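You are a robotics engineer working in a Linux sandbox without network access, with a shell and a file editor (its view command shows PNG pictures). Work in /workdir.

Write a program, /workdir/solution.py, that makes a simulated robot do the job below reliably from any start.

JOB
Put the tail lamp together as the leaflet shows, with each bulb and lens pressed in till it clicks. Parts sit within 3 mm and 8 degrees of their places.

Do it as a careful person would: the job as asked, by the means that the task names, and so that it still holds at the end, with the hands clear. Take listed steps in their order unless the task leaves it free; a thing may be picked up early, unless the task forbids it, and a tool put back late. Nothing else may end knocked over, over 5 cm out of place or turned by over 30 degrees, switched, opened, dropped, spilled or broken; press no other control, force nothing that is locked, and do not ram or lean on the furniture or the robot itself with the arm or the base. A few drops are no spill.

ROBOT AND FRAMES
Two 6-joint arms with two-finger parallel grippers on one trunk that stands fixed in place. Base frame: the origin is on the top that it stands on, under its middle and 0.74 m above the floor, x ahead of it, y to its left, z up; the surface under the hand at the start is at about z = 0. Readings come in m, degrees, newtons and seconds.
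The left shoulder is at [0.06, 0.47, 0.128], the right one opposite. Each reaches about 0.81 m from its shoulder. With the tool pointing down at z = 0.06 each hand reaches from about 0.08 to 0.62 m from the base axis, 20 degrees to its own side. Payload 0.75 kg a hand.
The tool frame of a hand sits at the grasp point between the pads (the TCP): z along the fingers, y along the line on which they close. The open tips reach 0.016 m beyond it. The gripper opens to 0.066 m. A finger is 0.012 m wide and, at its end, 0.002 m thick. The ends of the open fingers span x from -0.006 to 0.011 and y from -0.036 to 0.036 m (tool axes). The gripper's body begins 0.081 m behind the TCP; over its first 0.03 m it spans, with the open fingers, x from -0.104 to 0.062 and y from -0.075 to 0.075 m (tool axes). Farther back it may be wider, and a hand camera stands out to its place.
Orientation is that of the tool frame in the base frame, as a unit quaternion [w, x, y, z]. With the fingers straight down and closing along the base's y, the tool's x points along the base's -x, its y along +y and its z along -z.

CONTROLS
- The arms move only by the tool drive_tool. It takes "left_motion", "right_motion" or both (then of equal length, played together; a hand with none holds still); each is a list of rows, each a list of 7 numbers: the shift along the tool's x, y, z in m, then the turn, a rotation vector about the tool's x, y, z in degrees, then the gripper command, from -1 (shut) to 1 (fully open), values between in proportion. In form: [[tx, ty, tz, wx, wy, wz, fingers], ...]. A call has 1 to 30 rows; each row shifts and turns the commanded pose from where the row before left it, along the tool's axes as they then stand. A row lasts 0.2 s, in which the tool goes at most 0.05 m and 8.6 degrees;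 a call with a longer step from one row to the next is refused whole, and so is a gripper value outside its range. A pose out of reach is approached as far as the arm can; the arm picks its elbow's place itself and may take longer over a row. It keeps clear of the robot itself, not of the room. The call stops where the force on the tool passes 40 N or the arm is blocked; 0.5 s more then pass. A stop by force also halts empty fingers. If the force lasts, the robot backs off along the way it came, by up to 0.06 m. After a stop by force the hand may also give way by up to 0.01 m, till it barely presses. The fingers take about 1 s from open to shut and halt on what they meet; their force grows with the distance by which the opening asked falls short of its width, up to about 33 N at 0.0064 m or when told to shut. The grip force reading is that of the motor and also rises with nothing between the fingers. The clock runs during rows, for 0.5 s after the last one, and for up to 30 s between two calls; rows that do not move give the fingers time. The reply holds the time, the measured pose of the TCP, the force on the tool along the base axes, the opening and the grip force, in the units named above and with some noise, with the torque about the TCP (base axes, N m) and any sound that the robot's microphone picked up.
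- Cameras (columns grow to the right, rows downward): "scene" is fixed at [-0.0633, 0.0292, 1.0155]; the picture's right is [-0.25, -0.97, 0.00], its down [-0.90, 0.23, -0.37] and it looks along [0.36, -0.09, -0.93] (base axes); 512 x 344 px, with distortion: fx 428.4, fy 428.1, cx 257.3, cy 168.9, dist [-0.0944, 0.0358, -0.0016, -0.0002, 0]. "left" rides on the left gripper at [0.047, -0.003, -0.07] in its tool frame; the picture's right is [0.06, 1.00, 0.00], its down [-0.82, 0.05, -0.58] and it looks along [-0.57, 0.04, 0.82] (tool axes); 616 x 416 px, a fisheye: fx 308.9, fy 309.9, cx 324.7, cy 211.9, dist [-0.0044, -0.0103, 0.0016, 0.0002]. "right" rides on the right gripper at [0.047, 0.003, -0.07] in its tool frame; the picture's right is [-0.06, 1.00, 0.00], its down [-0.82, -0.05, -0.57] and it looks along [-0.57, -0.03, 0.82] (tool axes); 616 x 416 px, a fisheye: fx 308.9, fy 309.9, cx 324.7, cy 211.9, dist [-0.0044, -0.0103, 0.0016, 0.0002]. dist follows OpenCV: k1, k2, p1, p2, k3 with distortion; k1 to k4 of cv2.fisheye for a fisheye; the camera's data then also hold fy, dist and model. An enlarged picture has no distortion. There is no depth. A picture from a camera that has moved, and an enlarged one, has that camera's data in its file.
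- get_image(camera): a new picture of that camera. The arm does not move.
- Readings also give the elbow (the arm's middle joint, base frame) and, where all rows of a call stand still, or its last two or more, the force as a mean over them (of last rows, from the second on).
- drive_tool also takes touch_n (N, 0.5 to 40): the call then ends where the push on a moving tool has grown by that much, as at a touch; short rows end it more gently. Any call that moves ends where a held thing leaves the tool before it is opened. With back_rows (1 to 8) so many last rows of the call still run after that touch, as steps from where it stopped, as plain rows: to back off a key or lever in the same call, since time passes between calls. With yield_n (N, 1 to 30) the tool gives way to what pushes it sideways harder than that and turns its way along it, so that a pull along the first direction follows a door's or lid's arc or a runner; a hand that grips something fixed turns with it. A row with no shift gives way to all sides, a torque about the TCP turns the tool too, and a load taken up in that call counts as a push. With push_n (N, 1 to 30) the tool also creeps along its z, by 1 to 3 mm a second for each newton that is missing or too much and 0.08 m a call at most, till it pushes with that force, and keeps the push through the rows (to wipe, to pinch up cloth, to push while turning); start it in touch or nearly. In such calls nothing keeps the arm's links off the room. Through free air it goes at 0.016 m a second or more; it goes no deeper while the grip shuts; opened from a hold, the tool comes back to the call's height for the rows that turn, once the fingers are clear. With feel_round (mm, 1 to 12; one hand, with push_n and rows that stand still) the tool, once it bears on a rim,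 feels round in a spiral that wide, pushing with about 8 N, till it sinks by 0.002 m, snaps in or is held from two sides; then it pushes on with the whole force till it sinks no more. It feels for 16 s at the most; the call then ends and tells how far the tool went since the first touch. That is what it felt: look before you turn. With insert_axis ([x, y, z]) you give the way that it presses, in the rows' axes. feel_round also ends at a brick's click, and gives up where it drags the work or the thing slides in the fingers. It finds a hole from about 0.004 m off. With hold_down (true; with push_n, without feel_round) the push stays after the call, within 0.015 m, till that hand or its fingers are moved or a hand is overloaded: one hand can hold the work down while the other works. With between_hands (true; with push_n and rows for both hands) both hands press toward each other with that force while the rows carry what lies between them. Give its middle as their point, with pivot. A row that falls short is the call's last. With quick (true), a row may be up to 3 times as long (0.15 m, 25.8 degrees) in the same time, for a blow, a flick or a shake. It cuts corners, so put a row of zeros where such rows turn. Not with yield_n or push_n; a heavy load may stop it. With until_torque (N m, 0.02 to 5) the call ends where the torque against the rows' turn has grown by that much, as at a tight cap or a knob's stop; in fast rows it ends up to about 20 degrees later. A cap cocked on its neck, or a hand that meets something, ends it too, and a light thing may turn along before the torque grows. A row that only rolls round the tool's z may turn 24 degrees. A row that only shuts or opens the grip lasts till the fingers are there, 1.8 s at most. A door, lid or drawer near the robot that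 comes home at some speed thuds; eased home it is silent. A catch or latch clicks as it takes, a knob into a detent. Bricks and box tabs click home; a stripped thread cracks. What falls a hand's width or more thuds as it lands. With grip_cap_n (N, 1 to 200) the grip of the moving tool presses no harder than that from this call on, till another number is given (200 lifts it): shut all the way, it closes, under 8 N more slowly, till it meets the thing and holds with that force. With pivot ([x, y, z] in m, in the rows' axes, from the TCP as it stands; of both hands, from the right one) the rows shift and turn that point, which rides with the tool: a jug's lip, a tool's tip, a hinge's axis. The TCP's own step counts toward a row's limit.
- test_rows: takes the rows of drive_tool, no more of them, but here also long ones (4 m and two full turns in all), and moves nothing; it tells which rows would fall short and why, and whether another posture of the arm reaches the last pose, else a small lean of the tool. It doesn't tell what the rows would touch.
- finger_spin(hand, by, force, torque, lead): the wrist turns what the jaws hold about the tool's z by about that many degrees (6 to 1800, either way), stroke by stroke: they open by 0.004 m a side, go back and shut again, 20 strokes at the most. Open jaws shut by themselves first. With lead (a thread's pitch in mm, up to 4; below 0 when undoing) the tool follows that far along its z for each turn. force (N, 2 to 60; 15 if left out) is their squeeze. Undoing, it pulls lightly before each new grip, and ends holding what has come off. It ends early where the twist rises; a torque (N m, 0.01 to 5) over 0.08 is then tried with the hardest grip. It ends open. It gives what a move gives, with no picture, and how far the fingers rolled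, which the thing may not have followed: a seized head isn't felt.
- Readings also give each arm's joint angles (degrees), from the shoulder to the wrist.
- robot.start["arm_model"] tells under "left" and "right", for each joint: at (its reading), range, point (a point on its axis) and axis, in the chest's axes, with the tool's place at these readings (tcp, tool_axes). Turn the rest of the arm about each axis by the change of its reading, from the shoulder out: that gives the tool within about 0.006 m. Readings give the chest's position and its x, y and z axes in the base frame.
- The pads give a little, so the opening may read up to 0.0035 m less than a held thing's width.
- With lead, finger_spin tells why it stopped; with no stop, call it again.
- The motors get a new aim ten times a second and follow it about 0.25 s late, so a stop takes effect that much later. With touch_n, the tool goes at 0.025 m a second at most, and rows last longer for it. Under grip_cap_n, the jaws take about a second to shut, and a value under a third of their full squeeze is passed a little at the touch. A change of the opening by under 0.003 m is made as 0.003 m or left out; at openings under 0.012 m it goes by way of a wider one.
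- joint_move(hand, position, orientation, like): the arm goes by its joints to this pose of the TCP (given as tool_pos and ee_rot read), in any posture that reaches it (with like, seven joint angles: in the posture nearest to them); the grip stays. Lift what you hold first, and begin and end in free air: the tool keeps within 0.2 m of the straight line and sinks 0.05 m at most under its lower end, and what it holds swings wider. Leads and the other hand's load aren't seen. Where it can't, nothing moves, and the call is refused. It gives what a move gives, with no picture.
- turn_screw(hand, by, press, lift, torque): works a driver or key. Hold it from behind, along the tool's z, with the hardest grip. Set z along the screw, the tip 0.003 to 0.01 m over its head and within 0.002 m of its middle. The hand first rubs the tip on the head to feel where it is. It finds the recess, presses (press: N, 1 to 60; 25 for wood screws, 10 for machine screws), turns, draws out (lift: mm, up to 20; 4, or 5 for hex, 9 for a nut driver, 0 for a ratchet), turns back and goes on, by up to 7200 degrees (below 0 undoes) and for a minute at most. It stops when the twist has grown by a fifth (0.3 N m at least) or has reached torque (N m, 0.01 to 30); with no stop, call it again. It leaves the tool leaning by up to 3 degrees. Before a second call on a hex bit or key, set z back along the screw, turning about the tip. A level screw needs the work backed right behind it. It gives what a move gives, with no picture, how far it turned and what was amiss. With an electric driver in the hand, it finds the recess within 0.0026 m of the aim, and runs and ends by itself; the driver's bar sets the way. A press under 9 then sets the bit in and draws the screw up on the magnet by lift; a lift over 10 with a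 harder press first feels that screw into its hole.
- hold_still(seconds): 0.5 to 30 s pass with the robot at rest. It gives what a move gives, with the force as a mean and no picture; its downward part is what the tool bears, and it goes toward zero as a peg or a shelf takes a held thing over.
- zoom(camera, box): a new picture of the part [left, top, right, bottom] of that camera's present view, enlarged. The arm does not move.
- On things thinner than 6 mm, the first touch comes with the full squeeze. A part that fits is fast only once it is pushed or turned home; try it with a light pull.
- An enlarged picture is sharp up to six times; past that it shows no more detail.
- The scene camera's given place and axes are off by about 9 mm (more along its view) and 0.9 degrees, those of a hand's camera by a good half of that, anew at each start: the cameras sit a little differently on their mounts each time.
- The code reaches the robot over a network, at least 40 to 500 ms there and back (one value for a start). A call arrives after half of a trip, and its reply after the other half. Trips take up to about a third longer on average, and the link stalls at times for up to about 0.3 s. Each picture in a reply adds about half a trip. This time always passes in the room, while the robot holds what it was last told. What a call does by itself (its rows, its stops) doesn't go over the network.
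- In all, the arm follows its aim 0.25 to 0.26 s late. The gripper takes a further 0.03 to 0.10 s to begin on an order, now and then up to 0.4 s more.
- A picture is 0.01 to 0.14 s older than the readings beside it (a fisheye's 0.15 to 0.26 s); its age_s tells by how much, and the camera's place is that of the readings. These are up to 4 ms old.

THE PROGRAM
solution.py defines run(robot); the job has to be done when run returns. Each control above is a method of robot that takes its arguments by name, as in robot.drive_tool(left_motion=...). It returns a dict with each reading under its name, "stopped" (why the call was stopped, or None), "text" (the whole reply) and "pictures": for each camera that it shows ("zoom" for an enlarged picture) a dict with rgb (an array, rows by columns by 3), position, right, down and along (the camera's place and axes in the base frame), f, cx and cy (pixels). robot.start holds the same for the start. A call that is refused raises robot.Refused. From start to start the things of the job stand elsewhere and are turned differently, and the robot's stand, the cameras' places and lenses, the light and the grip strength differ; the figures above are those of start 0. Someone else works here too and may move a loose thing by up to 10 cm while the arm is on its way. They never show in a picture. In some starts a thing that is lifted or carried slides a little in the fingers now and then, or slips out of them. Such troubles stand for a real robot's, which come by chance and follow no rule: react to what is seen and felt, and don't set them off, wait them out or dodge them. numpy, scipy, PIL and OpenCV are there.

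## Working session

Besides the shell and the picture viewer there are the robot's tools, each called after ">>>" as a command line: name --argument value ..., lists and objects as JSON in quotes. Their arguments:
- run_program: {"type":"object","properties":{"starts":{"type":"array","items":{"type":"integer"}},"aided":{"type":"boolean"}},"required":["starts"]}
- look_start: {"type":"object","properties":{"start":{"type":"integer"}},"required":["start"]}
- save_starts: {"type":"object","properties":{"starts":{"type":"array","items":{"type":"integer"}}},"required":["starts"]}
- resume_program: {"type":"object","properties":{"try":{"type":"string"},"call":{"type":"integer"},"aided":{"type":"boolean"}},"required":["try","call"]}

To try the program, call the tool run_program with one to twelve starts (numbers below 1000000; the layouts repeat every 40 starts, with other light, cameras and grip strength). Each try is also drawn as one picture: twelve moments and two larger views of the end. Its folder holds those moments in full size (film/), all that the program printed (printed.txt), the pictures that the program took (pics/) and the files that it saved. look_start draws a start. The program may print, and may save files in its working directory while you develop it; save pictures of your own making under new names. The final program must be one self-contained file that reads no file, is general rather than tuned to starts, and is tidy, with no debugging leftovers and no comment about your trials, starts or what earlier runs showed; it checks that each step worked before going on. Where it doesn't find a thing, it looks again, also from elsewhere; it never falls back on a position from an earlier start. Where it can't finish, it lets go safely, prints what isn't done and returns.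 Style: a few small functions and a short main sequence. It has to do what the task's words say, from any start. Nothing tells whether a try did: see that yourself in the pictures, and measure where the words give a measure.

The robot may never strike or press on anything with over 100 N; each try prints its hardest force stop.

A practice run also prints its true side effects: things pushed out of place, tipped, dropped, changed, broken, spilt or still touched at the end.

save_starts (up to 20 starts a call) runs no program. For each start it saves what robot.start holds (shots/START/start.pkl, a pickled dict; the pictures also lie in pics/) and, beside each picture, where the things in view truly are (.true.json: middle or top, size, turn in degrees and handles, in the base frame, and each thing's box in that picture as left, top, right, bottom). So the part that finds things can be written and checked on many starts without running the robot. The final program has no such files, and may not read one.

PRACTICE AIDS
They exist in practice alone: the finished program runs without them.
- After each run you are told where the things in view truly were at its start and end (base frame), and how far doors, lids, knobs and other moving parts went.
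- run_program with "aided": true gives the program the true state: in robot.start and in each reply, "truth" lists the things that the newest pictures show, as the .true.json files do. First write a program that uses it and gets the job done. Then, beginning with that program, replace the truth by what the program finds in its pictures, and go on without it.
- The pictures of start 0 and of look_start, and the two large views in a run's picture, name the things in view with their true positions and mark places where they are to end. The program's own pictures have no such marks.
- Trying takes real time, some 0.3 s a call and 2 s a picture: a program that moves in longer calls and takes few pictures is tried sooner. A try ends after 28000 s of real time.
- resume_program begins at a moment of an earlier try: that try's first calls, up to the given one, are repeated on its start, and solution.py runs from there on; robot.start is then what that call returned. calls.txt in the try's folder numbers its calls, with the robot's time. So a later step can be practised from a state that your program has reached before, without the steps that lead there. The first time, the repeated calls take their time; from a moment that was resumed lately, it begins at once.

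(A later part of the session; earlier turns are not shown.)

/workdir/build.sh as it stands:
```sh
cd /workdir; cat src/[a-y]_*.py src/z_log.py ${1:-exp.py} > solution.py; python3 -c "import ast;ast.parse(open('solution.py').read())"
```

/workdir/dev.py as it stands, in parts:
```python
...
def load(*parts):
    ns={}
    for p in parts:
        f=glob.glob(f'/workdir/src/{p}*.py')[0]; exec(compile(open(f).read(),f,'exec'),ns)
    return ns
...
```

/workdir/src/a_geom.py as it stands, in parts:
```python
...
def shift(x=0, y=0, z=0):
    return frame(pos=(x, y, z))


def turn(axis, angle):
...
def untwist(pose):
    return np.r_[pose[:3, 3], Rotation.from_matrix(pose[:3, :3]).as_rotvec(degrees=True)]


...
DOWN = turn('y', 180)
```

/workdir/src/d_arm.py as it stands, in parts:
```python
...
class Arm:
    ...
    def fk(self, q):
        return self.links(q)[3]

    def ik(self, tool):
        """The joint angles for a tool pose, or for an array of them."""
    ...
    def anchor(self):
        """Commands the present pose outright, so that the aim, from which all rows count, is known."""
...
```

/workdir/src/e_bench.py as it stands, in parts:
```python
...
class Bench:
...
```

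```bash
cd /workdir; python3 - <<'EOF'
import pickle,numpy as np
np.set_printoptions(precision=0,suppress=True,linewidth=200)
d=pickle.load(open('old/selfcol.pkl','rb'))
print(type(d),len(d)); print(d[:3] if isinstance(d,list) else list(d)[:5])
EOF
grep -l selfcol *.py old/*.py; ls runs/011_start0 runs/010_start0; head -c 1500 runs/011_start0/printed.txt
```

```text
<class 'tuple'> 2
[[('left', array([ 30., -15., 106.,   0.,  89.,  19.])), ('left', array([ 30., -15., 106.,   0.,  89.,   8.])), ('left', array([ 30., -15., 106.,  -0.,  89.,  -3.])), ('left', array([ 32., -14., 106.,  -2.,  88.,  -3.])), ('left', array([ 34., -13., 106.,  -3.,  87.,  -3.])), ('left', array([ 36., -11., 106.,  -5.,  86.,  -3.])), ('left', array([ 38., -10., 105.,  -6.,  84.,  -3.])), ('left', array([ 39.,  -9., 105.,  -8.,  83.,  -3.])), ('left', array([ 41.,  -7., 105.,  -9.,  82.,  -3.])), ('left', array([ 43.,  -6., 105., -11.,  81.,  -3.])), ('left', array([ 45.,  -4., 105., -12.,  79.,  -3.])), ('left', array([ 47.,  -3., 104., -14.,  78.,  -3.])), ('left', array([ 49.,  -2., 104., -15.,  77.,  -3.])), ('left', array([ 50.,  -0., 104., -17.,  76.,  -3.])), ('left', array([ 52.,   1., 104., -18.,  74.,  -3.])), ('left', array([ 54.,   2., 103., -20.,  73.,  -3.])), ('left', array([ 56.,   4., 103., -21.,  72.,  -3.])), ('left', array([ 58.,   5., 103., -23.,  71.,  -3.])), ('left', array([ 60.,   7., 103., -24.,  69.,  -3.])), ('left', array([ 62.,   8., 103., -26.,  68.,  -3.])), ('left', array([ 63.,   9., 102., -27.,  67.,  -3.])), ('left', array([ 65.,  11., 102., -29.,  66.,  -3.])), ('left', array([ 67.,  12., 102., -30.,  64.,  -3.])), ('left', array([ 69.,  14., 102., -32.,  63.,  -3.])), ('left', array([ 71.,  15., 102., -33.,  62.,  -3.])), ('left', array([ 73.,  16., 101., -35.,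  61.,  -3.])), ('left', array([ 74.,  18., 101., -36.,  59.,  -3.])), ('left', array([ 76.,  19., 101., -38.,  58.,  -3.])), ('right', array([ 30., -15., 106.,   0.,  89.,  33.])), ('right', array([ 30., -15., 106.,   0.,  89.,  36.])), ('right', array([ 30., -15., 106.,   0.,  89.,  39.])), ('right', array([ 31., -15., 108.,  -0.,  89.,  39.])), ('right', array([ 33., -15., 109.,  -0.,  88.,  39.])), ('right', array([ 34., -14., 111.,  -0.,  87.,  39.])), ('right', array([ 35., -14., 112.,  -0.,  86.,  39.])), ('right', array([ 36., -13., 113.,  -0.,  86.,  39.])), ('right', array([ 37., -13., 115.,  -0.,  85.,  39.])), ('right', array([ 38., -12., 116.,  -0.,  84.,  39.])), ('right', array([ 40., -12., 118.,  -0.,  83.,  39.])), ('right', array([ 41., -12., 119.,  -0.,  83.,  39.])), ('right', array([ 42., -11., 121.,  -0.,  82.,  39.])), ('right', array([ 43., -11., 122.,  -1.,  81.,  39.])), ('right', array([ 44., -10., 124.,  -1.,  80.,  39.])), ('right', array([ 45., -10., 125.,  -1.,  80.,  39.])), ('right', array([ 47.,  -9., 127.,  -1.,  79.,  39.])), ('right', array([ 48.,  -9., 128.,  -1.,  78.,  39.])), ('right', array([ 49.,  -9., 130.,  -1.,  78.,  39.])), ('right', array([ 50.,  -8., 131.,  -1.,  77.,  39.])), ('right', array([ 51.,  -8., 133.,  -1.,  76.,  39.])), ('right', array([ 52.,  -7., 134.,  -1.,  75.,  39.])), ('right', array([ 54.,  -7., 135.,  -1.,  75.,  39.])), ('right', array([ 55.,  -6., 137.,  -1.,  74.,  39.])), ('right', array([ 56.,  -6., 138.,  -1.,  73.,  39.])), ('right', array([ 57.,  -6., 140.,  -1.,  72.,  39.])), ('right', array([ 58.,  -5., 141.,  -1.,  72.,  39.])), ('left', array([ 30., -15., 106.,   0.,  89.,  48.])), ('left', array([ 30., -15., 106.,   0.,  89.,  65.])), ('left', array([ 30., -15., 106.,  -0.,  89.,  83.])),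 ('left', array([ 31., -15., 106.,   0.,  89.,  83.])), ('left', array([ 33., -15., 107.,   0.,  90.,  83.])), ('left', array([ 34., -15., 107.,   1.,  90.,  83.])), ('left', array([ 35., -15., 107.,   1.,  90.,  83.])), ('left', array([ 36., -14., 107.,   1.,  90.,  83.])), ('left', array([ 38., -14., 107.,   1.,  90.,  83.])), ('left', array([ 39., -14., 108.,   2.,  90.,  83.])), ('left', array([ 40., -14., 108.,   2.,  90.,  83.])), ('left', array([ 41., -13., 108.,   2.,  91.,  83.])), ('left', array([ 43., -13., 108.,   2.,  91.,  83.])), ('left', array([ 44., -13., 108.,   3.,  91.,  83.])), ('left', array([ 45., -13., 109.,   3.,  91.,  83.])), ('left', array([ 46., -12., 109.,   3.,  91.,  83.])), ('left', array([ 48., -12., 109.,   3.,  91.,  83.])), ('left', array([ 49., -12., 109.,   4.,  91.,  83.])), ('left', array([ 50., -12., 110.,   4.,  92.,  83.])), ('left', array([ 51., -12., 110.,   4.,  92.,  83.])), ('left', array([ 52., -11., 110.,   4.,  92.,  83.])), ('left', array([ 54., -11., 110.,   5.,  92.,  83.])), ('left', array([ 55., -11., 110.,   5.,  92.,  83.])), ('left', array([ 56., -11., 111.,   5.,  92.,  83.])), ('left', array([ 57., -10., 111.,   5.,  92.,  83.])), ('left', array([ 59., -10., 111.,   6.,  93.,  83.])), ('left', array([ 60., -10., 111.,   6.,  93.,  83.])), ('left', array([ 61., -10., 111.,   6.,  93.,  83.])), ('left', array([ 62.,  -9., 112.,   6.,  93.,  83.])), ('left', array([ 64.,  -9., 112.,   7.,  93.,  83.])), ('right', array([ 30., -15., 106.,   0.,  89., -23.])), ('right', array([ 30., -15., 106.,   0.,  89., -77.])), ('right', array([  30.,  -15.,  106.,    0.,   89., -130.])), ('right', array([  33.,  -14.,  105.,   -0.,   89., -130.])), ('right', array([  35.,  -12.,  104.,   -0.,   90., -130.])), ('right', array([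  38.,  -11.,  103.,   -1.,   90., -130.])), ('right', array([  41.,   -9.,  102.,   -1.,   90., -130.])), ('right', array([  43.,   -8.,  101.,   -1.,   90., -130.])), ('right', array([  46.,   -6.,  100.,   -1.,   90., -130.])), ('right', array([  48.,   -5.,   99.,   -2.,   90., -130.])), ('right', array([  51.,   -3.,   98.,   -2.,   90., -130.])), ('right', array([  53.,   -2.,   97.,   -2.,   90., -130.])), ('right', array([  56.,    0.,   96.,   -2.,   90., -130.])), ('right', array([  59.,    2.,   95.,   -2.,   90., -130.])), ('right', array([  61.,    3.,   94.,   -3.,   90., -130.])), ('right', array([  64.,    5.,   93.,   -3.,   90., -130.])), ('right', array([  66.,    6.,   92.,   -3.,   91., -130.])), ('right', array([  69.,    8.,   91.,   -3.,   91., -130.])), ('right', array([  71.,    9.,   90.,   -4.,   91., -130.])), ('right', array([  74.,   11.,   89.,   -4.,   91., -130.])), ('right', array([  77.,   12.,   88.,   -4.,   91., -130.])), ('left', array([ 30., -15., 106.,   0.,  89.,  37.])), ('left', array([ 30., -15., 106.,   0.,  89.,  43.])), ('left', array([ 30., -15., 106.,  -0.,  89.,  50.])), ('left', array([ 33., -15., 106.,  -0.,  90.,  50.])), ('left', array([ 35., -14., 105.,  -0.,  90.,  50.])), ('left', array([ 37., -14., 105.,  -1.,  90.,  50.])), ('left', array([ 40., -13., 104.,  -1.,  90.,  50.])), ('left', array([ 42., -12., 104.,  -1.,  90.,  50.])), ('left', array([ 45., -12., 103.,  -1.,  90.,  50.])), ('left', array([ 47., -11., 103.,  -1.,  91.,  50.])), ('left', array([ 49., -10., 103.,  -2.,  91.,  50.])), ('left', array([ 52., -10., 102.,  -2.,  91.,  50.])), ('left', array([ 54.,  -9., 102.,  -2.,  91.,  50.])), ('left', array([ 57.,  -9., 101.,  -2.,  91.,  50.])), ('left', array([ 59.,  -8., 101.,  -2.,  91.,  50.])), ('left',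 array([ 61.,  -7., 100.,  -3.,  92.,  50.])), ('left', array([ 64.,  -7., 100.,  -3.,  92.,  50.])), ('left', array([ 66.,  -6., 100.,  -3.,  92.,  50.])), ('left', array([69., -5., 99., -3., 92., 50.])), ('left', array([71., -5., 99., -3., 92., 50.])), ('left', array([73., -4., 98., -4., 92., 50.])), ('left', array([76., -4., 98., -4., 93., 50.])), ('right', array([ 30., -15., 106.,   0.,  89.,  71.])), ('right', array([ 30., -15., 106.,   0.,  89., 111.])), ('right', array([ 30., -15., 106.,   0.,  89., 152.])), ('right', array([ 31., -15., 106.,  -0.,  90., 152.])), ('right', array([ 31., -14., 105.,  -0.,  91., 152.])), ('right', array([ 31., -14., 105.,  -0.,  92., 152.])), ('right', array([ 32., -14., 105.,  -0.,  94., 152.])), ('right', array([ 32., -13., 104.,  -0.,  95., 152.])), ('right', array([ 33., -13., 104.,  -1.,  96., 152.])), ('right', array([ 33., -12., 104.,  -1.,  97., 152.])), ('right', array([ 33., -12., 103.,  -1.,  98., 152.])), ('right', array([ 34., -11., 103.,  -1.,  99., 152.])), ('right', array([ 34., -11., 102.,  -1., 100., 152.])), ('right', array([ 35., -10., 102.,  -1., 101., 152.])), ('right', array([ 35., -10., 102.,  -1., 102., 152.])), ('right', array([ 35.,  -9., 101.,  -1., 103., 152.])), ('right', array([ 36.,  -9., 101.,  -1., 104., 152.])), ('right', array([ 36.,  -8., 101.,  -1., 105., 152.])), ('right', array([ 37.,  -8., 100.,  -2., 106., 152.])), ('right', array([ 37.,  -7., 100.,  -2., 107., 152.])), ('right', array([ 37.,  -7., 100.,  -2., 108., 152.])), ('right', array([ 38.,  -6.,  99.,  -2., 109., 152.])), ('right', array([ 38.,  -6.,  99.,  -2., 110., 152.])), ('right', array([ 39.,  -5.,  98.,  -2., 111., 152.])), ('right', array([ 39.,  -5.,  98.,  -2., 112., 152.])), ('right', array([ 39.,  -4.,  98.,  -2., 113., 152.])),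 ('right', array([ 40.,  -4.,  97.,  -2., 114., 152.])), ('right', array([ 40.,  -3.,  97.,  -2., 115., 152.])), ('right', array([ 41.,  -3.,  97.,  -2., 116., 152.])), ('right', array([ 41.,  -2.,  96.,  -3., 117., 152.])), ('left', array([ 30., -15., 106.,   0.,  89.,  37.])), ('left', array([ 30., -15., 106.,   0.,  89.,  44.])), ('left', array([ 30., -15., 106.,  -0.,  89.,  51.])), ('left', array([ 32., -17., 108.,   1.,  88.,  51.])), ('left', array([ 34., -18., 111.,   2.,  88.,  51.])), ('left', array([ 37., -19., 113.,   3.,  87.,  51.])), ('left', array([ 39., -21., 115.,   5.,  86.,  51.])), ('left', array([ 41., -22., 117.,   6.,  85.,  51.])), ('left', array([ 43., -23., 120.,   7.,  84.,  51.])), ('left', array([ 45., -24., 122.,   8.,  83.,  51.])), ('left', array([ 47., -26., 124.,   9.,  83.,  51.])), ('left', array([ 49., -27., 127.,  10.,  82.,  51.])), ('left', array([ 51., -28., 129.,  11.,  81.,  51.])), ('left', array([ 53., -30., 131.,  13.,  80.,  51.])), ('left', array([ 55., -31., 133.,  14.,  79.,  51.])), ('left', array([ 58., -32., 136.,  15.,  78.,  51.])), ('left', array([ 60., -33., 138.,  16.,  78.,  51.])), ('left', array([ 62., -35., 140.,  17.,  77.,  51.])), ('left', array([ 64., -36., 142.,  18.,  76.,  51.])), ('left', array([ 66., -37., 145.,  19.,  75.,  51.])), ('left', array([ 68., -38., 147.,  21.,  74.,  51.])), ('left', array([ 70., -40., 149.,  22.,  73.,  51.])), ('right', array([ 30., -15., 106.,   0.,  89.,  -4.])), ('right', array([ 30., -15., 106.,   0.,  89., -38.])), ('right', array([ 30., -15., 106.,   0.,  89., -73.])), ('right', array([ 32., -14., 106.,   1.,  89., -73.])), ('right', array([ 33., -13., 105.,   2.,  89., -73.])), ('right', array([ 34., -12., 105.,   4.,  89., -73.])), ('right', array([ 35., -11., 105.,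   5.,  88., -73.])), ('right', array([ 37., -10., 104.,   6.,  88., -73.])), ('right', array([ 38.,  -9., 104.,   7.,  88., -73.])), ('right', array([ 39.,  -8., 103.,   8.,  88., -73.])), ('right', array([ 41.,  -7., 103.,  10.,  87., -73.])), ('right', array([ 42.,  -6., 103.,  11.,  87., -73.])), ('right', array([ 43.,  -5., 102.,  12.,  87., -73.])), ('right', array([ 44.,  -4., 102.,  13.,  87., -73.])), ('right', array([ 46.,  -3., 102.,  15.,  86., -73.])), ('right', array([ 47.,  -2., 101.,  16.,  86., -73.])), ('right', array([ 48.,  -1., 101.,  17.,  86., -73.])), ('right', array([ 50.,  -0., 100.,  18.,  86., -73.])), ('right', array([ 51.,   1., 100.,  19.,  85., -73.])), ('right', array([ 52.,   2., 100.,  21.,  85., -73.])), ('right', array([ 54.,   3.,  99.,  22.,  85., -73.])), ('right', array([ 55.,   4.,  99.,  23.,  85., -73.])), ('right', array([ 56.,   5.,  99.,  24.,  84., -73.])), ('right', array([ 57.,   6.,  98.,  25.,  84., -73.])), ('right', array([ 59.,   7.,  98.,  27.,  84., -73.])), ('right', array([ 60.,   8.,  97.,  28.,  84., -73.])), ('right', array([ 61.,   9.,  97.,  29.,  83., -73.])), ('right', array([ 63.,  10.,  97.,  30.,  83., -73.])), ('right', array([ 64.,  11.,  96.,  31.,  83., -73.])), ('right', array([ 65.,  12.,  96.,  33.,  83., -73.])), ('left', array([ 30., -15., 106.,   0.,  89., -16.])), ('left', array([ 30., -15., 106.,   0.,  89., -62.])), ('left', array([  30.,  -15.,  106.,   -0.,   89., -108.])), ('left', array([  32.,  -14.,  105.,    1.,   89., -108.])), ('left', array([  35.,  -13.,  103.,    1.,   88., -108.])), ('left', array([  37.,  -11.,  102.,    2.,   88., -108.])), ('left', array([  39.,  -10.,  101.,    2.,   87., -108.])), ('left', array([  41.,   -9.,   99.,    3.,   87., -108.])), ('left', array([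  44.,   -7.,   98.,    3.,   86., -108.])), ('left', array([  46.,   -6.,   97.,    4.,   86., -108.])), ('left', array([  48.,   -5.,   95.,    4.,   85., -108.])), ('left', array([  50.,   -3.,   94.,    5.,   85., -108.])), ('left', array([  53.,   -2.,   92.,    5.,   84., -108.])), ('left', array([  55.,   -1.,   91.,    6.,   84., -108.])), ('left', array([  57.,    1.,   90.,    6.,   83., -108.])), ('left', array([  59.,    2.,   88.,    7.,   83., -108.])), ('left', array([  62.,    3.,   87.,    7.,   82., -108.])), ('left', array([  64.,    5.,   86.,    8.,   82., -108.])), ('left', array([  66.,    6.,   84.,    8.,   81., -108.])), ('left', array([  68.,    7.,   83.,    9.,   81., -108.])), ('left', array([  70.,    9.,   82.,   10.,   80., -108.])), ('left', array([  73.,   10.,   80.,   10.,   80., -108.])), ('left', array([  75.,   11.,   79.,   11.,   79., -108.])), ('right', array([ 30., -15., 106.,   0.,  89.,  -9.])), ('right', array([ 30., -15., 106.,   0.,  89., -49.])), ('right', array([ 30., -15., 106.,   0.,  89., -89.])), ('right', array([ 31., -16., 108.,   1.,  88., -89.])), ('right', array([ 32., -16., 110.,   2.,  87., -89.])), ('right', array([ 33., -16., 112.,   4.,  86., -89.])), ('right', array([ 33., -16., 114.,   5.,  85., -89.])), ('right', array([ 34., -17., 116.,   6.,  84., -89.])), ('right', array([ 35., -17., 118.,   7.,  83., -89.])), ('right', array([ 36., -17., 120.,   8.,  82., -89.])), ('right', array([ 37., -17., 122.,   9.,  82., -89.])), ('right', array([ 37., -18., 124.,  11.,  81., -89.])), ('right', array([ 38., -18., 125.,  12.,  80., -89.])), ('right', array([ 39., -18., 127.,  13.,  79., -89.])), ('right', array([ 40., -18., 129.,  14.,  78., -89.])), ('right', array([ 41., -19., 131.,  15.,  77., -89.])), ('right',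 array([ 41., -19., 133.,  16.,  76., -89.])), ('right', array([ 42., -19., 135.,  18.,  75., -89.])), ('right', array([ 43., -19., 137.,  19.,  74., -89.])), ('right', array([ 44., -19., 139.,  20.,  73., -89.])), ('right', array([ 45., -20., 141.,  21.,  72., -89.])), ('right', array([ 45., -20., 143.,  22.,  71., -89.])), ('right', array([ 46., -20., 145.,  23.,  70., -89.])), ('right', array([ 47., -20., 147.,  25.,  69., -89.])), ('right', array([ 48., -21., 149.,  26.,  68., -89.])), ('right', array([ 49., -21., 151.,  27.,  67., -89.])), ('right', array([ 49., -21., 153.,  28.,  66., -89.])), ('left', array([ 30., -15., 106.,   0.,  89.,  32.])), ('left', array([ 30., -15., 106.,   0.,  89.,  33.])), ('left', array([ 30., -15., 106.,  -0.,  89.,  34.])), ('left', array([ 32., -13., 104.,  -0.,  90.,  34.])), ('left', array([ 34., -11., 102.,  -1.,  91.,  34.])), ('left', array([ 36.,  -9., 100.,  -1.,  92.,  34.])),< truncated 730345 characters >]), array([  76.,   15.,   79.,   18.,  105., -158.])), ('left', array([  80.,    9.,  100.,  -12.,   91., -120.]), array([  77.,    8.,  100.,  -12.,   91., -120.])), ('right', array([  82.,  -30.,  126.,  -13.,   93., -167.]), array([  77.,  -29.,  124.,  -12.,   93., -167.])), ('left', array([ 79., -17., 116., -14.,  92., -66.]), array([ 75., -17., 115., -13.,  92., -66.])), ('right', array([78., 15., 94.,  3., 72., 46.]), array([76., 14., 94.,  3., 73., 46.])), ('left', array([  78.,    3.,  111.,    2.,   65., -143.]), array([  76.,    2.,  110.,    2.,   66., -143.])), ('right', array([ 78., -19., 129.,   1.,  70.,  33.]), array([ 74., -19., 127.,   1.,  72.,  33.])), ('left', array([ 79.,  -0.,  92., -13.,  85., 113.]), array([ 76.,  -1.,  93., -12.,  86., 113.])), ('right', array([79.,  1., 91.,  2., 90., 67.]), array([77.,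 -0., 92.,  2., 90., 67.])), ('left', array([78., 16., 82., -0., 80., 45.]), array([76., 15., 83., -0., 80., 45.])), ('right', array([ 79., -39., 128.,   1.,  94., 101.]), array([ 77., -38., 127.,   1.,  94., 101.])), ('left', array([ 79., -39., 139.,  14.,  43.,  38.]), array([ 77., -39., 138.,  14.,  45.,  38.])), ('left', array([ 79.,   6., 100., -22.,  58.,  16.]), array([ 76.,   5., 100., -20.,  59.,  16.])), ('right', array([ -2., -50., 145.,  25., 108.,  31.]), array([ -1., -49., 143.,  24., 107.,  31.])), ('left', array([ 79., -39., 126., -11.,  83., 109.]), array([ 76., -37., 125., -10.,  84., 109.])), ('right', array([ 79., -22., 119., -21.,  81., 109.]), array([ 76., -22., 118., -20.,  81., 109.])), ('left', array([ 78.,   8.,  99., -10.,  72.,   8.]), array([76.,  7., 99., -9., 73.,  8.])), ('left', array([ 78., -13., 109.,  -5., 102., -61.]), array([ 74., -13., 108.,  -4., 101., -61.])), ('left', array([  78.,   -6.,  119.,   -1.,   93., -133.]), array([  76.,   -6.,  118.,   -1.,   93., -133.])), ('right', array([ 78.,  -4., 114.,  -1.,  70., 108.]), array([ 76.,  -4., 114.,  -1.,  70., 108.])), ('left', array([ 79.,  -5., 135.,  23.,  80., 146.]), array([ 77.,  -6., 134.,  22.,  80., 146.])), ('right', array([ 78.,  -4., 103., -13.,  91., 124.]), array([ 75.,  -4., 103., -12.,  91., 124.])), ('right', array([ 77.,  -0., 113., -32.,  53.,  74.]), array([ 75.,  -1., 112., -30.,  55.,  74.])), ('left', array([ 78.,  10., 101., -11.,  73., 102.]), array([ 76.,   9., 101., -10.,  73., 102.])), ('right', array([ 79.,  -5., 112.,  -7.,  65.,  47.]), array([ 76.,  -6., 112.,  -6.,  67.,  47.])), ('left', array([  79.,    0.,  101.,   -6.,   68., -167.]), array([  76.,   -1.,  102.,   -6.,   69., -167.])), ('left', array([-73., -34., 120., -17.,  97., 103.]), array([-66.,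 -33., 119., -16.,  96., 103.])), ('right', array([  77.,    0.,  112.,  -26.,   79., -108.]), array([  75.,   -1.,  111.,  -25.,   79., -108.])), ('left', array([ 78., -13., 141., -13.,  55.,  -2.]), array([ 76., -13., 140., -12.,  56.,  -2.])), ('left', array([ 78., -10., 108., -28.,  79., -82.]), array([ 76., -10., 108., -27.,  79., -82.])), ('right', array([ 78.,  -8.,  99.,  11.,  88., -49.]), array([ 76.,  -8., 100.,  10.,  88., -49.])), ('left', array([ 79., -42., 146.,   8.,  69.,  98.]), array([ 76., -41., 144.,   7.,  70.,  98.])), ('right', array([  78.,   21.,   94.,    8.,   97., -116.]), array([  76.,   20.,   94.,    8.,   97., -116.])), ('left', array([  80.,  -27.,  113.,    3.,   91., -128.]), array([  77.,  -26.,  112.,    3.,   91., -128.])), ('right', array([  79.,   -1.,  106.,   27.,   81., -113.]), array([  77.,   -2.,  106.,   26.,   82., -113.])), ('left', array([ 78.,  23.,  66., -23.,  98., -77.]), array([ 76.,  22.,  68., -22.,  97., -77.])), ('left', array([ 79.,  22., 102.,  26.,  73.,  -5.]), array([ 77.,  21., 102.,  25.,  74.,  -5.])), ('right', array([ 82., -28., 122., -11.,  88., -56.]), array([ 77., -26., 121., -10.,  88., -56.])), ('left', array([79., 23., 65., -0., 96., 33.]), array([77., 21., 67., -0., 95., 33.])), ('right', array([ 78.,  11.,  87.,  22.,  70., -26.]), array([ 76.,   9.,  88.,  21.,  71., -26.])), ('right', array([ 78.,   6., 113.,  22.,  63.,  95.]), array([ 75.,   5., 113.,  21.,  64.,  95.])), ('left', array([ 80.,   6.,  96.,  -6.,  81., -13.]), array([ 77.,   4.,  97.,  -6.,  82., -13.])), ('left', array([ 79.,  -7., 105., -16.,  94., -21.]), array([ 77.,  -8., 105., -15.,  94., -21.])), ('left', array([  79.,    1.,   93.,  -21.,   88., -103.]), array([  76.,   -0.,   94.,  -20.,   88., -103.])), ('left', array([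 78., -14., 116., -13.,  72.,   4.]), array([ 76., -14., 116., -12.,  73.,   4.])), ('right', array([ 79.,  13.,  94.,   8.,  82., 137.]), array([ 77.,  12.,  94.,   7.,  83., 137.])), ('left', array([ 79., -18., 109.,  -3., 106.,  40.]), array([ 76., -17., 109.,  -3., 106.,  40.])), ('left', array([ 78., -21., 126.,   1.,  77.,  26.]), array([ 76., -21., 125.,   1.,  78.,  26.])), ('right', array([77., 17., 87.,  0., 77., 81.]), array([75., 16., 88.,  0., 78., 81.])), ('left', array([  78.,  -26.,  117.,   -8.,   87., -120.]), array([  74.,  -25.,  116.,   -7.,   88., -120.])), ('right', array([ 80., -31., 116.,   4.,  99., 159.]), array([ 77., -30., 116.,   4.,  99., 159.])), ('right', array([  77.,   24.,   66.,   39.,  100., -168.]), array([  75.,   22.,   67.,   37.,  100., -168.])), ('left', array([ 80.,  -2., 119.,  -2.,  66., -80.]), array([ 77.,  -3., 118.,  -2.,  67., -80.])), ('left', array([79., 21., 95., 27., 66., 38.]), array([77., 19., 95., 26., 67., 38.])), ('left', array([ 80.,  -4., 114.,  -9.,  81., -52.]), array([ 76.,  -5., 113.,  -9.,  82., -52.])), ('left', array([  78.,   17.,   63.,   -4.,  100., -125.]), array([  75.,   15.,   65.,   -3.,  100., -125.])), ('left', array([ 79., -41., 124., -13.,  77., -73.]), array([ 76., -40., 123., -13.,  78., -73.])), ('left', array([ 78.,  -8., 118.,   6.,  72.,  37.]), array([ 75.,  -8., 118.,   6.,  73.,  37.])), ('right', array([ 80., -14., 109.,  -3., 100.,  50.]), array([ 76., -14., 109.,  -3.,  99.,  50.])), ('left', array([  79.,  -44.,  132.,   18.,  100., -108.]), array([  77.,  -42.,  131.,   17.,  100., -108.])), ('right', array([ 80., -16., 126.,  -6.,  77.,  47.]), array([ 76., -16., 125.,  -6.,  78.,  47.])), ('left', array([ 79., -13., 108.,  -2.,  76., -79.]), array([ 77., -13., 108.,  -2.,  77.,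 -79.])), ('right', array([ 81., -17., 129.,  -5.,  73.,  24.]), array([ 76., -17., 127.,  -5.,  74.,  24.])), ('right', array([ 77., -25., 114.,   1.,  90., 133.]), array([ 76., -24., 114.,   1.,  90., 133.])), ('left', array([ 79.,   6.,  88., -10.,  99.,   5.]), array([76.,  5., 89., -9., 98.,  5.])), ('right', array([ 77.,   9., 100.,  16.,  63., 110.]), array([ 76.,   8., 100.,  15.,  64., 110.])), ('right', array([ 78.,   2., 138., -22.,  70.,  59.]), array([ 76.,   1., 136., -21.,  70.,  59.])), ('left', array([  79.,  -15.,  121.,  -14.,   71., -106.]), array([  75.,  -15.,  120.,  -13.,   73., -106.])), ('right', array([ 75., -47., 150.,  14.,  87.,  15.]), array([ 74., -46., 149.,  13.,  87.,  15.])), ('left', array([ 79.,   6., 109., -11.,  80., 128.]), array([ 77.,   5., 109., -10.,  80., 128.])), ('right', array([ 78.,  51.,  54., -20., 115., -63.]), array([ 76.,  49.,  56., -19., 114., -63.])), ('left', array([78.,  7., 79.,  1., 95., 86.]), array([76.,  6., 80.,  1., 95., 86.])), ('right', array([ 79.,  -2.,  93., -14.,  83., 112.]), array([ 76.,  -3.,  94., -13.,  83., 112.])), ('left', array([ 78., -15., 113.,  -3.,  91.,  90.]), array([ 74., -15., 112.,  -2.,  91.,  90.])), ('right', array([ 80., -16., 123., -10.,  77.,  92.]), array([ 75., -16., 121.,  -9.,  78.,  92.])), ('left', array([ 78., -15., 117.,  27.,  49., 107.]), array([ 76., -15., 116.,  26.,  51., 107.])), ('right', array([ 79., -20., 121.,  -1.,  74., -42.]), array([ 77., -19., 120.,  -1.,  75., -42.])), ('left', array([ 78.,  20.,  80.,   3.,  93., -46.]), array([ 76.,  19.,  81.,   3.,  93., -46.])), ('left', array([ 79., -16., 116.,  -1.,  82.,  54.]), array([ 76., -16., 116.,  -1.,  82.,  54.])), ('right', array([  78.,   16.,  101.,    0.,   62., -141.]), array([  76.,   15.,  101.,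    0.,   63., -141.])), ('left', array([ 78.,  -8., 132.,  -5.,  81.,  79.]), array([ 76.,  -9., 131.,  -5.,  82.,  79.])), ('right', array([ 78.,  -3., 119., -13.,  84.,  23.]), array([ 75.,  -4., 118., -12.,  85.,  23.])), ('left', array([ 79., -24., 117.,  -3.,  79., 152.]), array([ 76., -23., 116.,  -3.,  79., 152.])), ('right', array([  78.,    9.,  101.,    8.,   82., -115.]), array([  75.,    8.,  101.,    7.,   82., -115.])), ('left', array([ 79., -14., 127., -19.,  67., 163.]), array([ 76., -14., 126., -18.,  68., 163.])), ('right', array([  79.,   36.,   58.,  -16.,   88., -108.]), array([  77.,   34.,   60.,  -15.,   88., -108.])), ('left', array([  78.,    4.,  112.,   18.,   74., -124.]), array([  76.,    4.,  111.,   17.,   75., -124.])), ('left', array([ 78.,   8., 107., -30.,  69.,  18.]), array([ 76.,   7., 107., -28.,  69.,  18.])), ('right', array([ 78., -16., 120.,  33.,  62., 159.]), array([ 76., -16., 119.,  32.,  63., 159.])), ('left', array([ 78., -13., 117.,  27.,  80., 137.]), array([ 76., -13., 116.,  26.,  80., 137.])), ('right', array([ 79.,  41.,  51.,  13., 102., -93.]), array([ 77.,  38.,  53.,  12., 101., -93.])), ('left', array([  78.,  -22.,  121.,  -26.,   76., -160.]), array([  75.,  -22.,  120.,  -24.,   77., -160.])), ('right', array([ 77.,   8.,  87.,   7.,  88., 146.]), array([ 75.,   7.,  88.,   6.,  88., 146.])), ('left', array([ 80.,  26.,  70.,  -9.,  91., -60.]), array([ 77.,  23.,  72.,  -8.,  91., -60.])), ('right', array([ 81., -17., 113.,  -5.,  87., -26.]), array([ 77., -17., 112.,  -5.,  87., -26.])), ('left', array([ 77.,  -4., 113.,  -4.,  39., 148.]), array([ 75.,  -4., 113.,  -4.,  41., 148.])), ('right', array([ 80.,  11., 100.,  11.,  68., -14.]), array([ 77.,   9., 100.,  11.,  69., -14.])), ('left', array([ 80.,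  -9., 124.,   1.,  73.,  16.]), array([ 76., -10., 122.,   1.,  74.,  16.])), ('left', array([  78.,  -21.,  118.,  -13.,   90., -168.]), array([  75.,  -20.,  117.,  -12.,   90., -168.])), ('right', array([ 78.,  -8., 123., -15.,  71.,  75.]), array([ 75.,  -9., 122., -14.,  72.,  75.])), ('left', array([  77.,   34.,   51.,    3.,  100., -138.]), array([  75.,   32.,   53.,    3.,   99., -138.])), ('right', array([ 79.,   6., 104., -14.,  73., -63.]), array([ 75.,   5., 104., -13.,  74., -63.])), ('left', array([  79.,   13.,  100.,    1.,   68., -117.]), array([  77.,   12.,  100.,    1.,   69., -117.])), ('right', array([  80.,  -12.,  123.,   -3.,   67., -113.]), array([  77.,  -12.,  122.,   -3.,   68., -113.])), ('right', array([ 78.,  13.,  98.,   1.,  72., -78.]), array([ 75.,  12.,  98.,   1.,  73., -78.])), ('right', array([ 80.,  -8., 112., -13.,  93., 113.]), array([ 77.,  -9., 112., -12.,  93., 113.])), ('right', array([ 78.,   5.,  89.,   1.,  97., -37.]), array([ 75.,   3.,  90.,   1.,  97., -37.])), ('left', array([ 78.,   6., 101.,   1.,  74., 142.]), array([ 75.,   5., 101.,   1.,  75., 142.])), ('right', array([  79.,  -11.,  120.,  -24.,   75., -169.]), array([  76.,  -12.,  119.,  -22.,   76., -169.])), ('right', array([ 78., -13., 119., -16.,  88., 140.]), array([ 74., -14., 118., -15.,  88., 140.])), ('left', array([ 78., -23., 155.,  36.,  47., 100.]), array([ 76., -23., 153.,  34.,  49., 100.])), ('left', array([  78.,  -41.,  127.,    3.,   91., -172.]), array([  76.,  -39.,  126.,    3.,   91., -172.])), ('right', array([ 77.,   4., 127.,  15.,  52., -32.]), array([ 75.,   3., 126.,  15.,  54., -32.])), ('left', array([ 78., -31., 133., -13.,  84., 113.]), array([ 75., -30., 131., -12.,  84., 113.])), ('right', array([ 79.,   0.,  92., -16.,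  68.,  27.]), array([ 77.,  -1.,  93., -15.,  69.,  27.])), ('right', array([ 80.,  -5., 111.,   4.,  66., -64.]), array([ 77.,  -6., 111.,   3.,  68., -64.])), ('right', array([  78.,   16.,   67.,  -16.,  107., -113.]), array([  75.,   14.,   69.,  -15.,  106., -113.])), ('left', array([ 79., -10., 109., -14.,  89., 172.]), array([ 75., -10., 109., -13.,  89., 172.])), ('right', array([ 77.,  33.,  53., -14., 108.,  83.]), array([ 75.,  30.,  56., -13., 107.,  83.])), ('left', array([ 78.,  26.,  76.,   3., 102.,  50.]), array([ 76.,  23.,  77.,   3., 102.,  50.])), ('left', array([ 78.,  23.,  89.,  -5.,  70., 116.]), array([ 76.,  21.,  89.,  -5.,  71., 116.])), ('right', array([  78.,   20.,   79.,  -11.,  104., -136.]), array([  75.,   19.,   80.,  -11.,  103., -136.])), ('left', array([ 78.,  19.,  66., -22., 104.,  68.]), array([ 75.,  17.,  68., -21., 103.,  68.])), ('right', array([ 79.,  -8., 115.,  -4.,  96., -58.]), array([ 77.,  -8., 114.,  -4.,  96., -58.])), ('left', array([ 79.,  14.,  93.,  -0., 101.,  40.]), array([ 77.,  13.,  94.,  -0., 100.,  40.])), ('right', array([  78.,  -28.,  133.,    2.,   69., -170.]), array([  75.,  -27.,  132.,    2.,   70., -170.])), ('left', array([ 79., -49., 136.,  -8.,  94., 113.]), array([ 76., -47., 134.,  -8.,  94., 113.])), ('right', array([ 80., -11., 106.,   4.,  84., 121.]), array([ 77., -11., 106.,   4.,  85., 121.])), ('left', array([ 77.,  15.,  75.,  -4.,  96., 138.]), array([ 75.,  14.,  76.,  -4.,  96., 138.])), ('left', array([ 79., -27., 127., -14.,  92., 104.]), array([ 77., -26., 126., -13.,  92., 104.])), ('left', array([  78.,   -7.,  110.,    3.,   74., -159.]), array([  76.,   -8.,  109.,    3.,   74., -159.])), ('right', array([ 79.,  -2., 108.,  -3.,  87., -63.]), array([ 76.,  -3., 108.,  -3.,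  87., -63.])), ('right', array([ 79., -17., 128., -21.,  74.,  16.]), array([ 77., -17., 127., -20.,  74.,  16.])), ('left', array([ 79., -20., 135.,  11.,  61., -52.]), array([ 76., -20., 133.,  11.,  62., -52.])), ('right', array([ 79.,   1., 110.,  -2.,  73., 121.]), array([ 76.,  -0., 110.,  -2.,  74., 121.])), ('right', array([ 79., -35., 134., -11.,  79., 100.]), array([ 76., -34., 132., -10.,  80., 100.])), ('left', array([ 79.,  14.,  74., -13.,  80., 170.]), array([ 77.,  13.,  75., -13.,  80., 170.])), ('right', array([ 79., -17., 128.,  20.,  88., -59.]), array([ 76., -17., 127.,  19.,  88., -59.])), ('left', array([ 80.,   5.,  93., -12.,  92., -92.]), array([ 77.,   4.,  94., -11.,  91., -92.])), ('right', array([  78.,    6.,  123.,   36.,   52., -159.]), array([  76.,    5.,  122.,   34.,   53., -159.]))]]
runs/010_start0:
calls.txt
film
film.png
pics
printed.txt
rec.pkl
solution.py

runs/011_start0:
calls.txt
film
film.png
pics
printed.txt
rec.pkl
solution.py
left hand would fall short: row 29, 30 (row 29: the arm would meet the robot's body; short by 0.01 m and 2.0 degrees; no clear posture reaches the last pose from here; it does with the tool turned by [4.0, 14.0, 2.0] degrees about the base axes) ['stopped', 'text', 'left hand would fall short', 'pictures']
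right hand would fall short: row 28, 29, 30 (row 28: the arm would meet the robot's body; short by 0.011 m and 2.0 degrees; no clear posture reaches the last pose from here) ['stopped', 'text', 'right hand would fall short', 'pictures']
```

```bash
cd /workdir; cat > exp_reach.py <<'EOF'


def run(robot):
    bench=Bench(robot); arm=bench.arms[0]; arm.anchor()
    for x,y,z in ((150,150,60),(120,150,60),(75,27,60),(60,200,60),(20,200,60),(-59,154,60),(-150,250,60),(-200,470,60)):
        seen=set()
        for yaw in (0,180):
            step=untwist(inv(arm.fk(arm.aim))@shift(x,y,z)@turn('z',yaw+1)@DOWN)
            r=robot.test_rows(left_motion=[[*(step[:3]/1000).tolist(),*step[3:].tolist(),1]])
            t=r['text'].replace('left hand would fall short','short').replace('the last pose','it')[:230]
            print(x,y,yaw,round(arm.ik(shift(x,y,z)@DOWN)[0]),t)
EOF
sh build.sh exp_reach.py
```

```text
(no output)
```

>>> run_program --starts '[27]'

```text
start 27: the program ran to its end; ended at 5 s after 17 calls; force stops 0; side effects: none; picture: runs/013_start27/film.png
truly, at the start (base frame, m): lamp reflector middle [0.188, 0.366, 0.013], turned -164.0 degrees; stop bulb middle [-0.059, 0.154, 0.013], turned 116.0 degrees; amber bulb middle [0.095, 0.054, 0.008], turned -27.0 degrees; amber bulb middle [0.217, 0.304, 0.008], turned 2.0 degrees; stop lens middle [0.246, -0.238, 0.023], turned 178.0 degrees; indicator lens middle [0.271, 0.039, 0.02], turned -177.0 degrees; indicator lens middle [0.26, -0.11, 0.02], turned -14.0 degrees; leaflet middle [0.424, 0.03, 0.133], turned -90.0 degrees
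truly, at the end (base frame, m): lamp reflector middle [0.188, 0.366, 0.013], turned -164.0 degrees; stop bulb middle [-0.059, 0.154, 0.013], turned 116.0 degrees; amber bulb middle [0.095, 0.054, 0.008], turned -27.0 degrees; amber bulb middle [0.217, 0.304, 0.008], turned 2.0 degrees; stop lens middle [0.246, -0.238, 0.023], turned 178.0 degrees; indicator lens middle [0.271, 0.039, 0.02], turned -177.0 degrees; indicator lens middle [0.26, -0.11, 0.02], turned -14.0 degrees; leaflet middle [0.424, 0.03, 0.133], turned -90.0 degrees
 row 1 (row 1: the arm would meet the robot's body; short by 0.023 m and 0.0 degrees; no clear posture reaches it from here; it does with the tool turned by [-11.0, 10.0, 0.0] degrees about the base axes)
120 150 180 79 short: row 1 (row 1: the arm would meet the robot's body; short by 0.022 m and 14.0 degrees; no clear posture reaches it from here; it does with the tool turned by [-11.0, 10.0, 0.0] degrees about the base axes)
75 27 0 88 short: row 1 (row 1: the arm would meet the robot's body; short by 0.11 m and 0.0 degrees; no clear posture reaches it from here; it does with the tool turned by [-1.0, 30.0, 0.0] degrees about the base axes)
75 27 180 88 short: row 1 (row 1: the arm would meet the robot's body; short by 0.11 m and 58.0 degrees; no clear posture reaches it from here; it does with the tool turned by [-1.0, 30.0, 0.0] degrees about the base axes)
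60 200 0 90 short: row 1 (row 1: the arm would meet the robot's body; short by 0.087 m and 0.0 degrees; no clear posture reaches it from here; it does with the tool turned by [-22.0, 21.0, 0.0] degrees about the base axes)
60 200 180 90 short: row 1 (row 1: the arm would meet the robot's body; short by 0.086 m and 45.0 degrees; no clear posture reaches it from here; it does with the tool turned by [-22.0, 21.0, 0.0] degrees about the base axes)
20 200 0 98 short: row 1 (row 1: the arm would meet the robot's body; short by 0.133 m and 0.0 degrees; no clear posture reaches it from here)
20 200 180 98 short: row 1 (row 1: the arm would meet the robot's body; short by 0.133 m and 64.0 degrees; no clear posture reaches it from here)
-59 154 0 111 short: row 1 (row 1: the arm would meet the robot's body; short by 0.222 m and 1.0 degrees; no clear posture reaches it from here)
-59 154 180 111 short: row 1 (row 1: the arm would meet the robot's body; short by 0.222 m and 91.0 degrees; no clear posture reaches it from here)
-150 250 0 134 short: row 1 (row 1: the arm would meet the robot's body; short by 0.309 m and 1.0 degrees; no clear posture reaches it from here)
-150 250 180 134 short: row 1 (row 1: the arm would meet the robot's body; short by 0.309 m and 104.0 degrees; no clear posture reaches it from here)
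-200 470 0 -180 short: row 1 (row 1: the arm would meet the robot's body; short by 0.382 m and 1.0 degrees; no clear posture reaches it from here)
-200 470 180 -180 short: row 1 (row 1: the arm would meet the robot's body; short by 0.381 m and 104.0 degrees; no clear posture reaches it from here)
```

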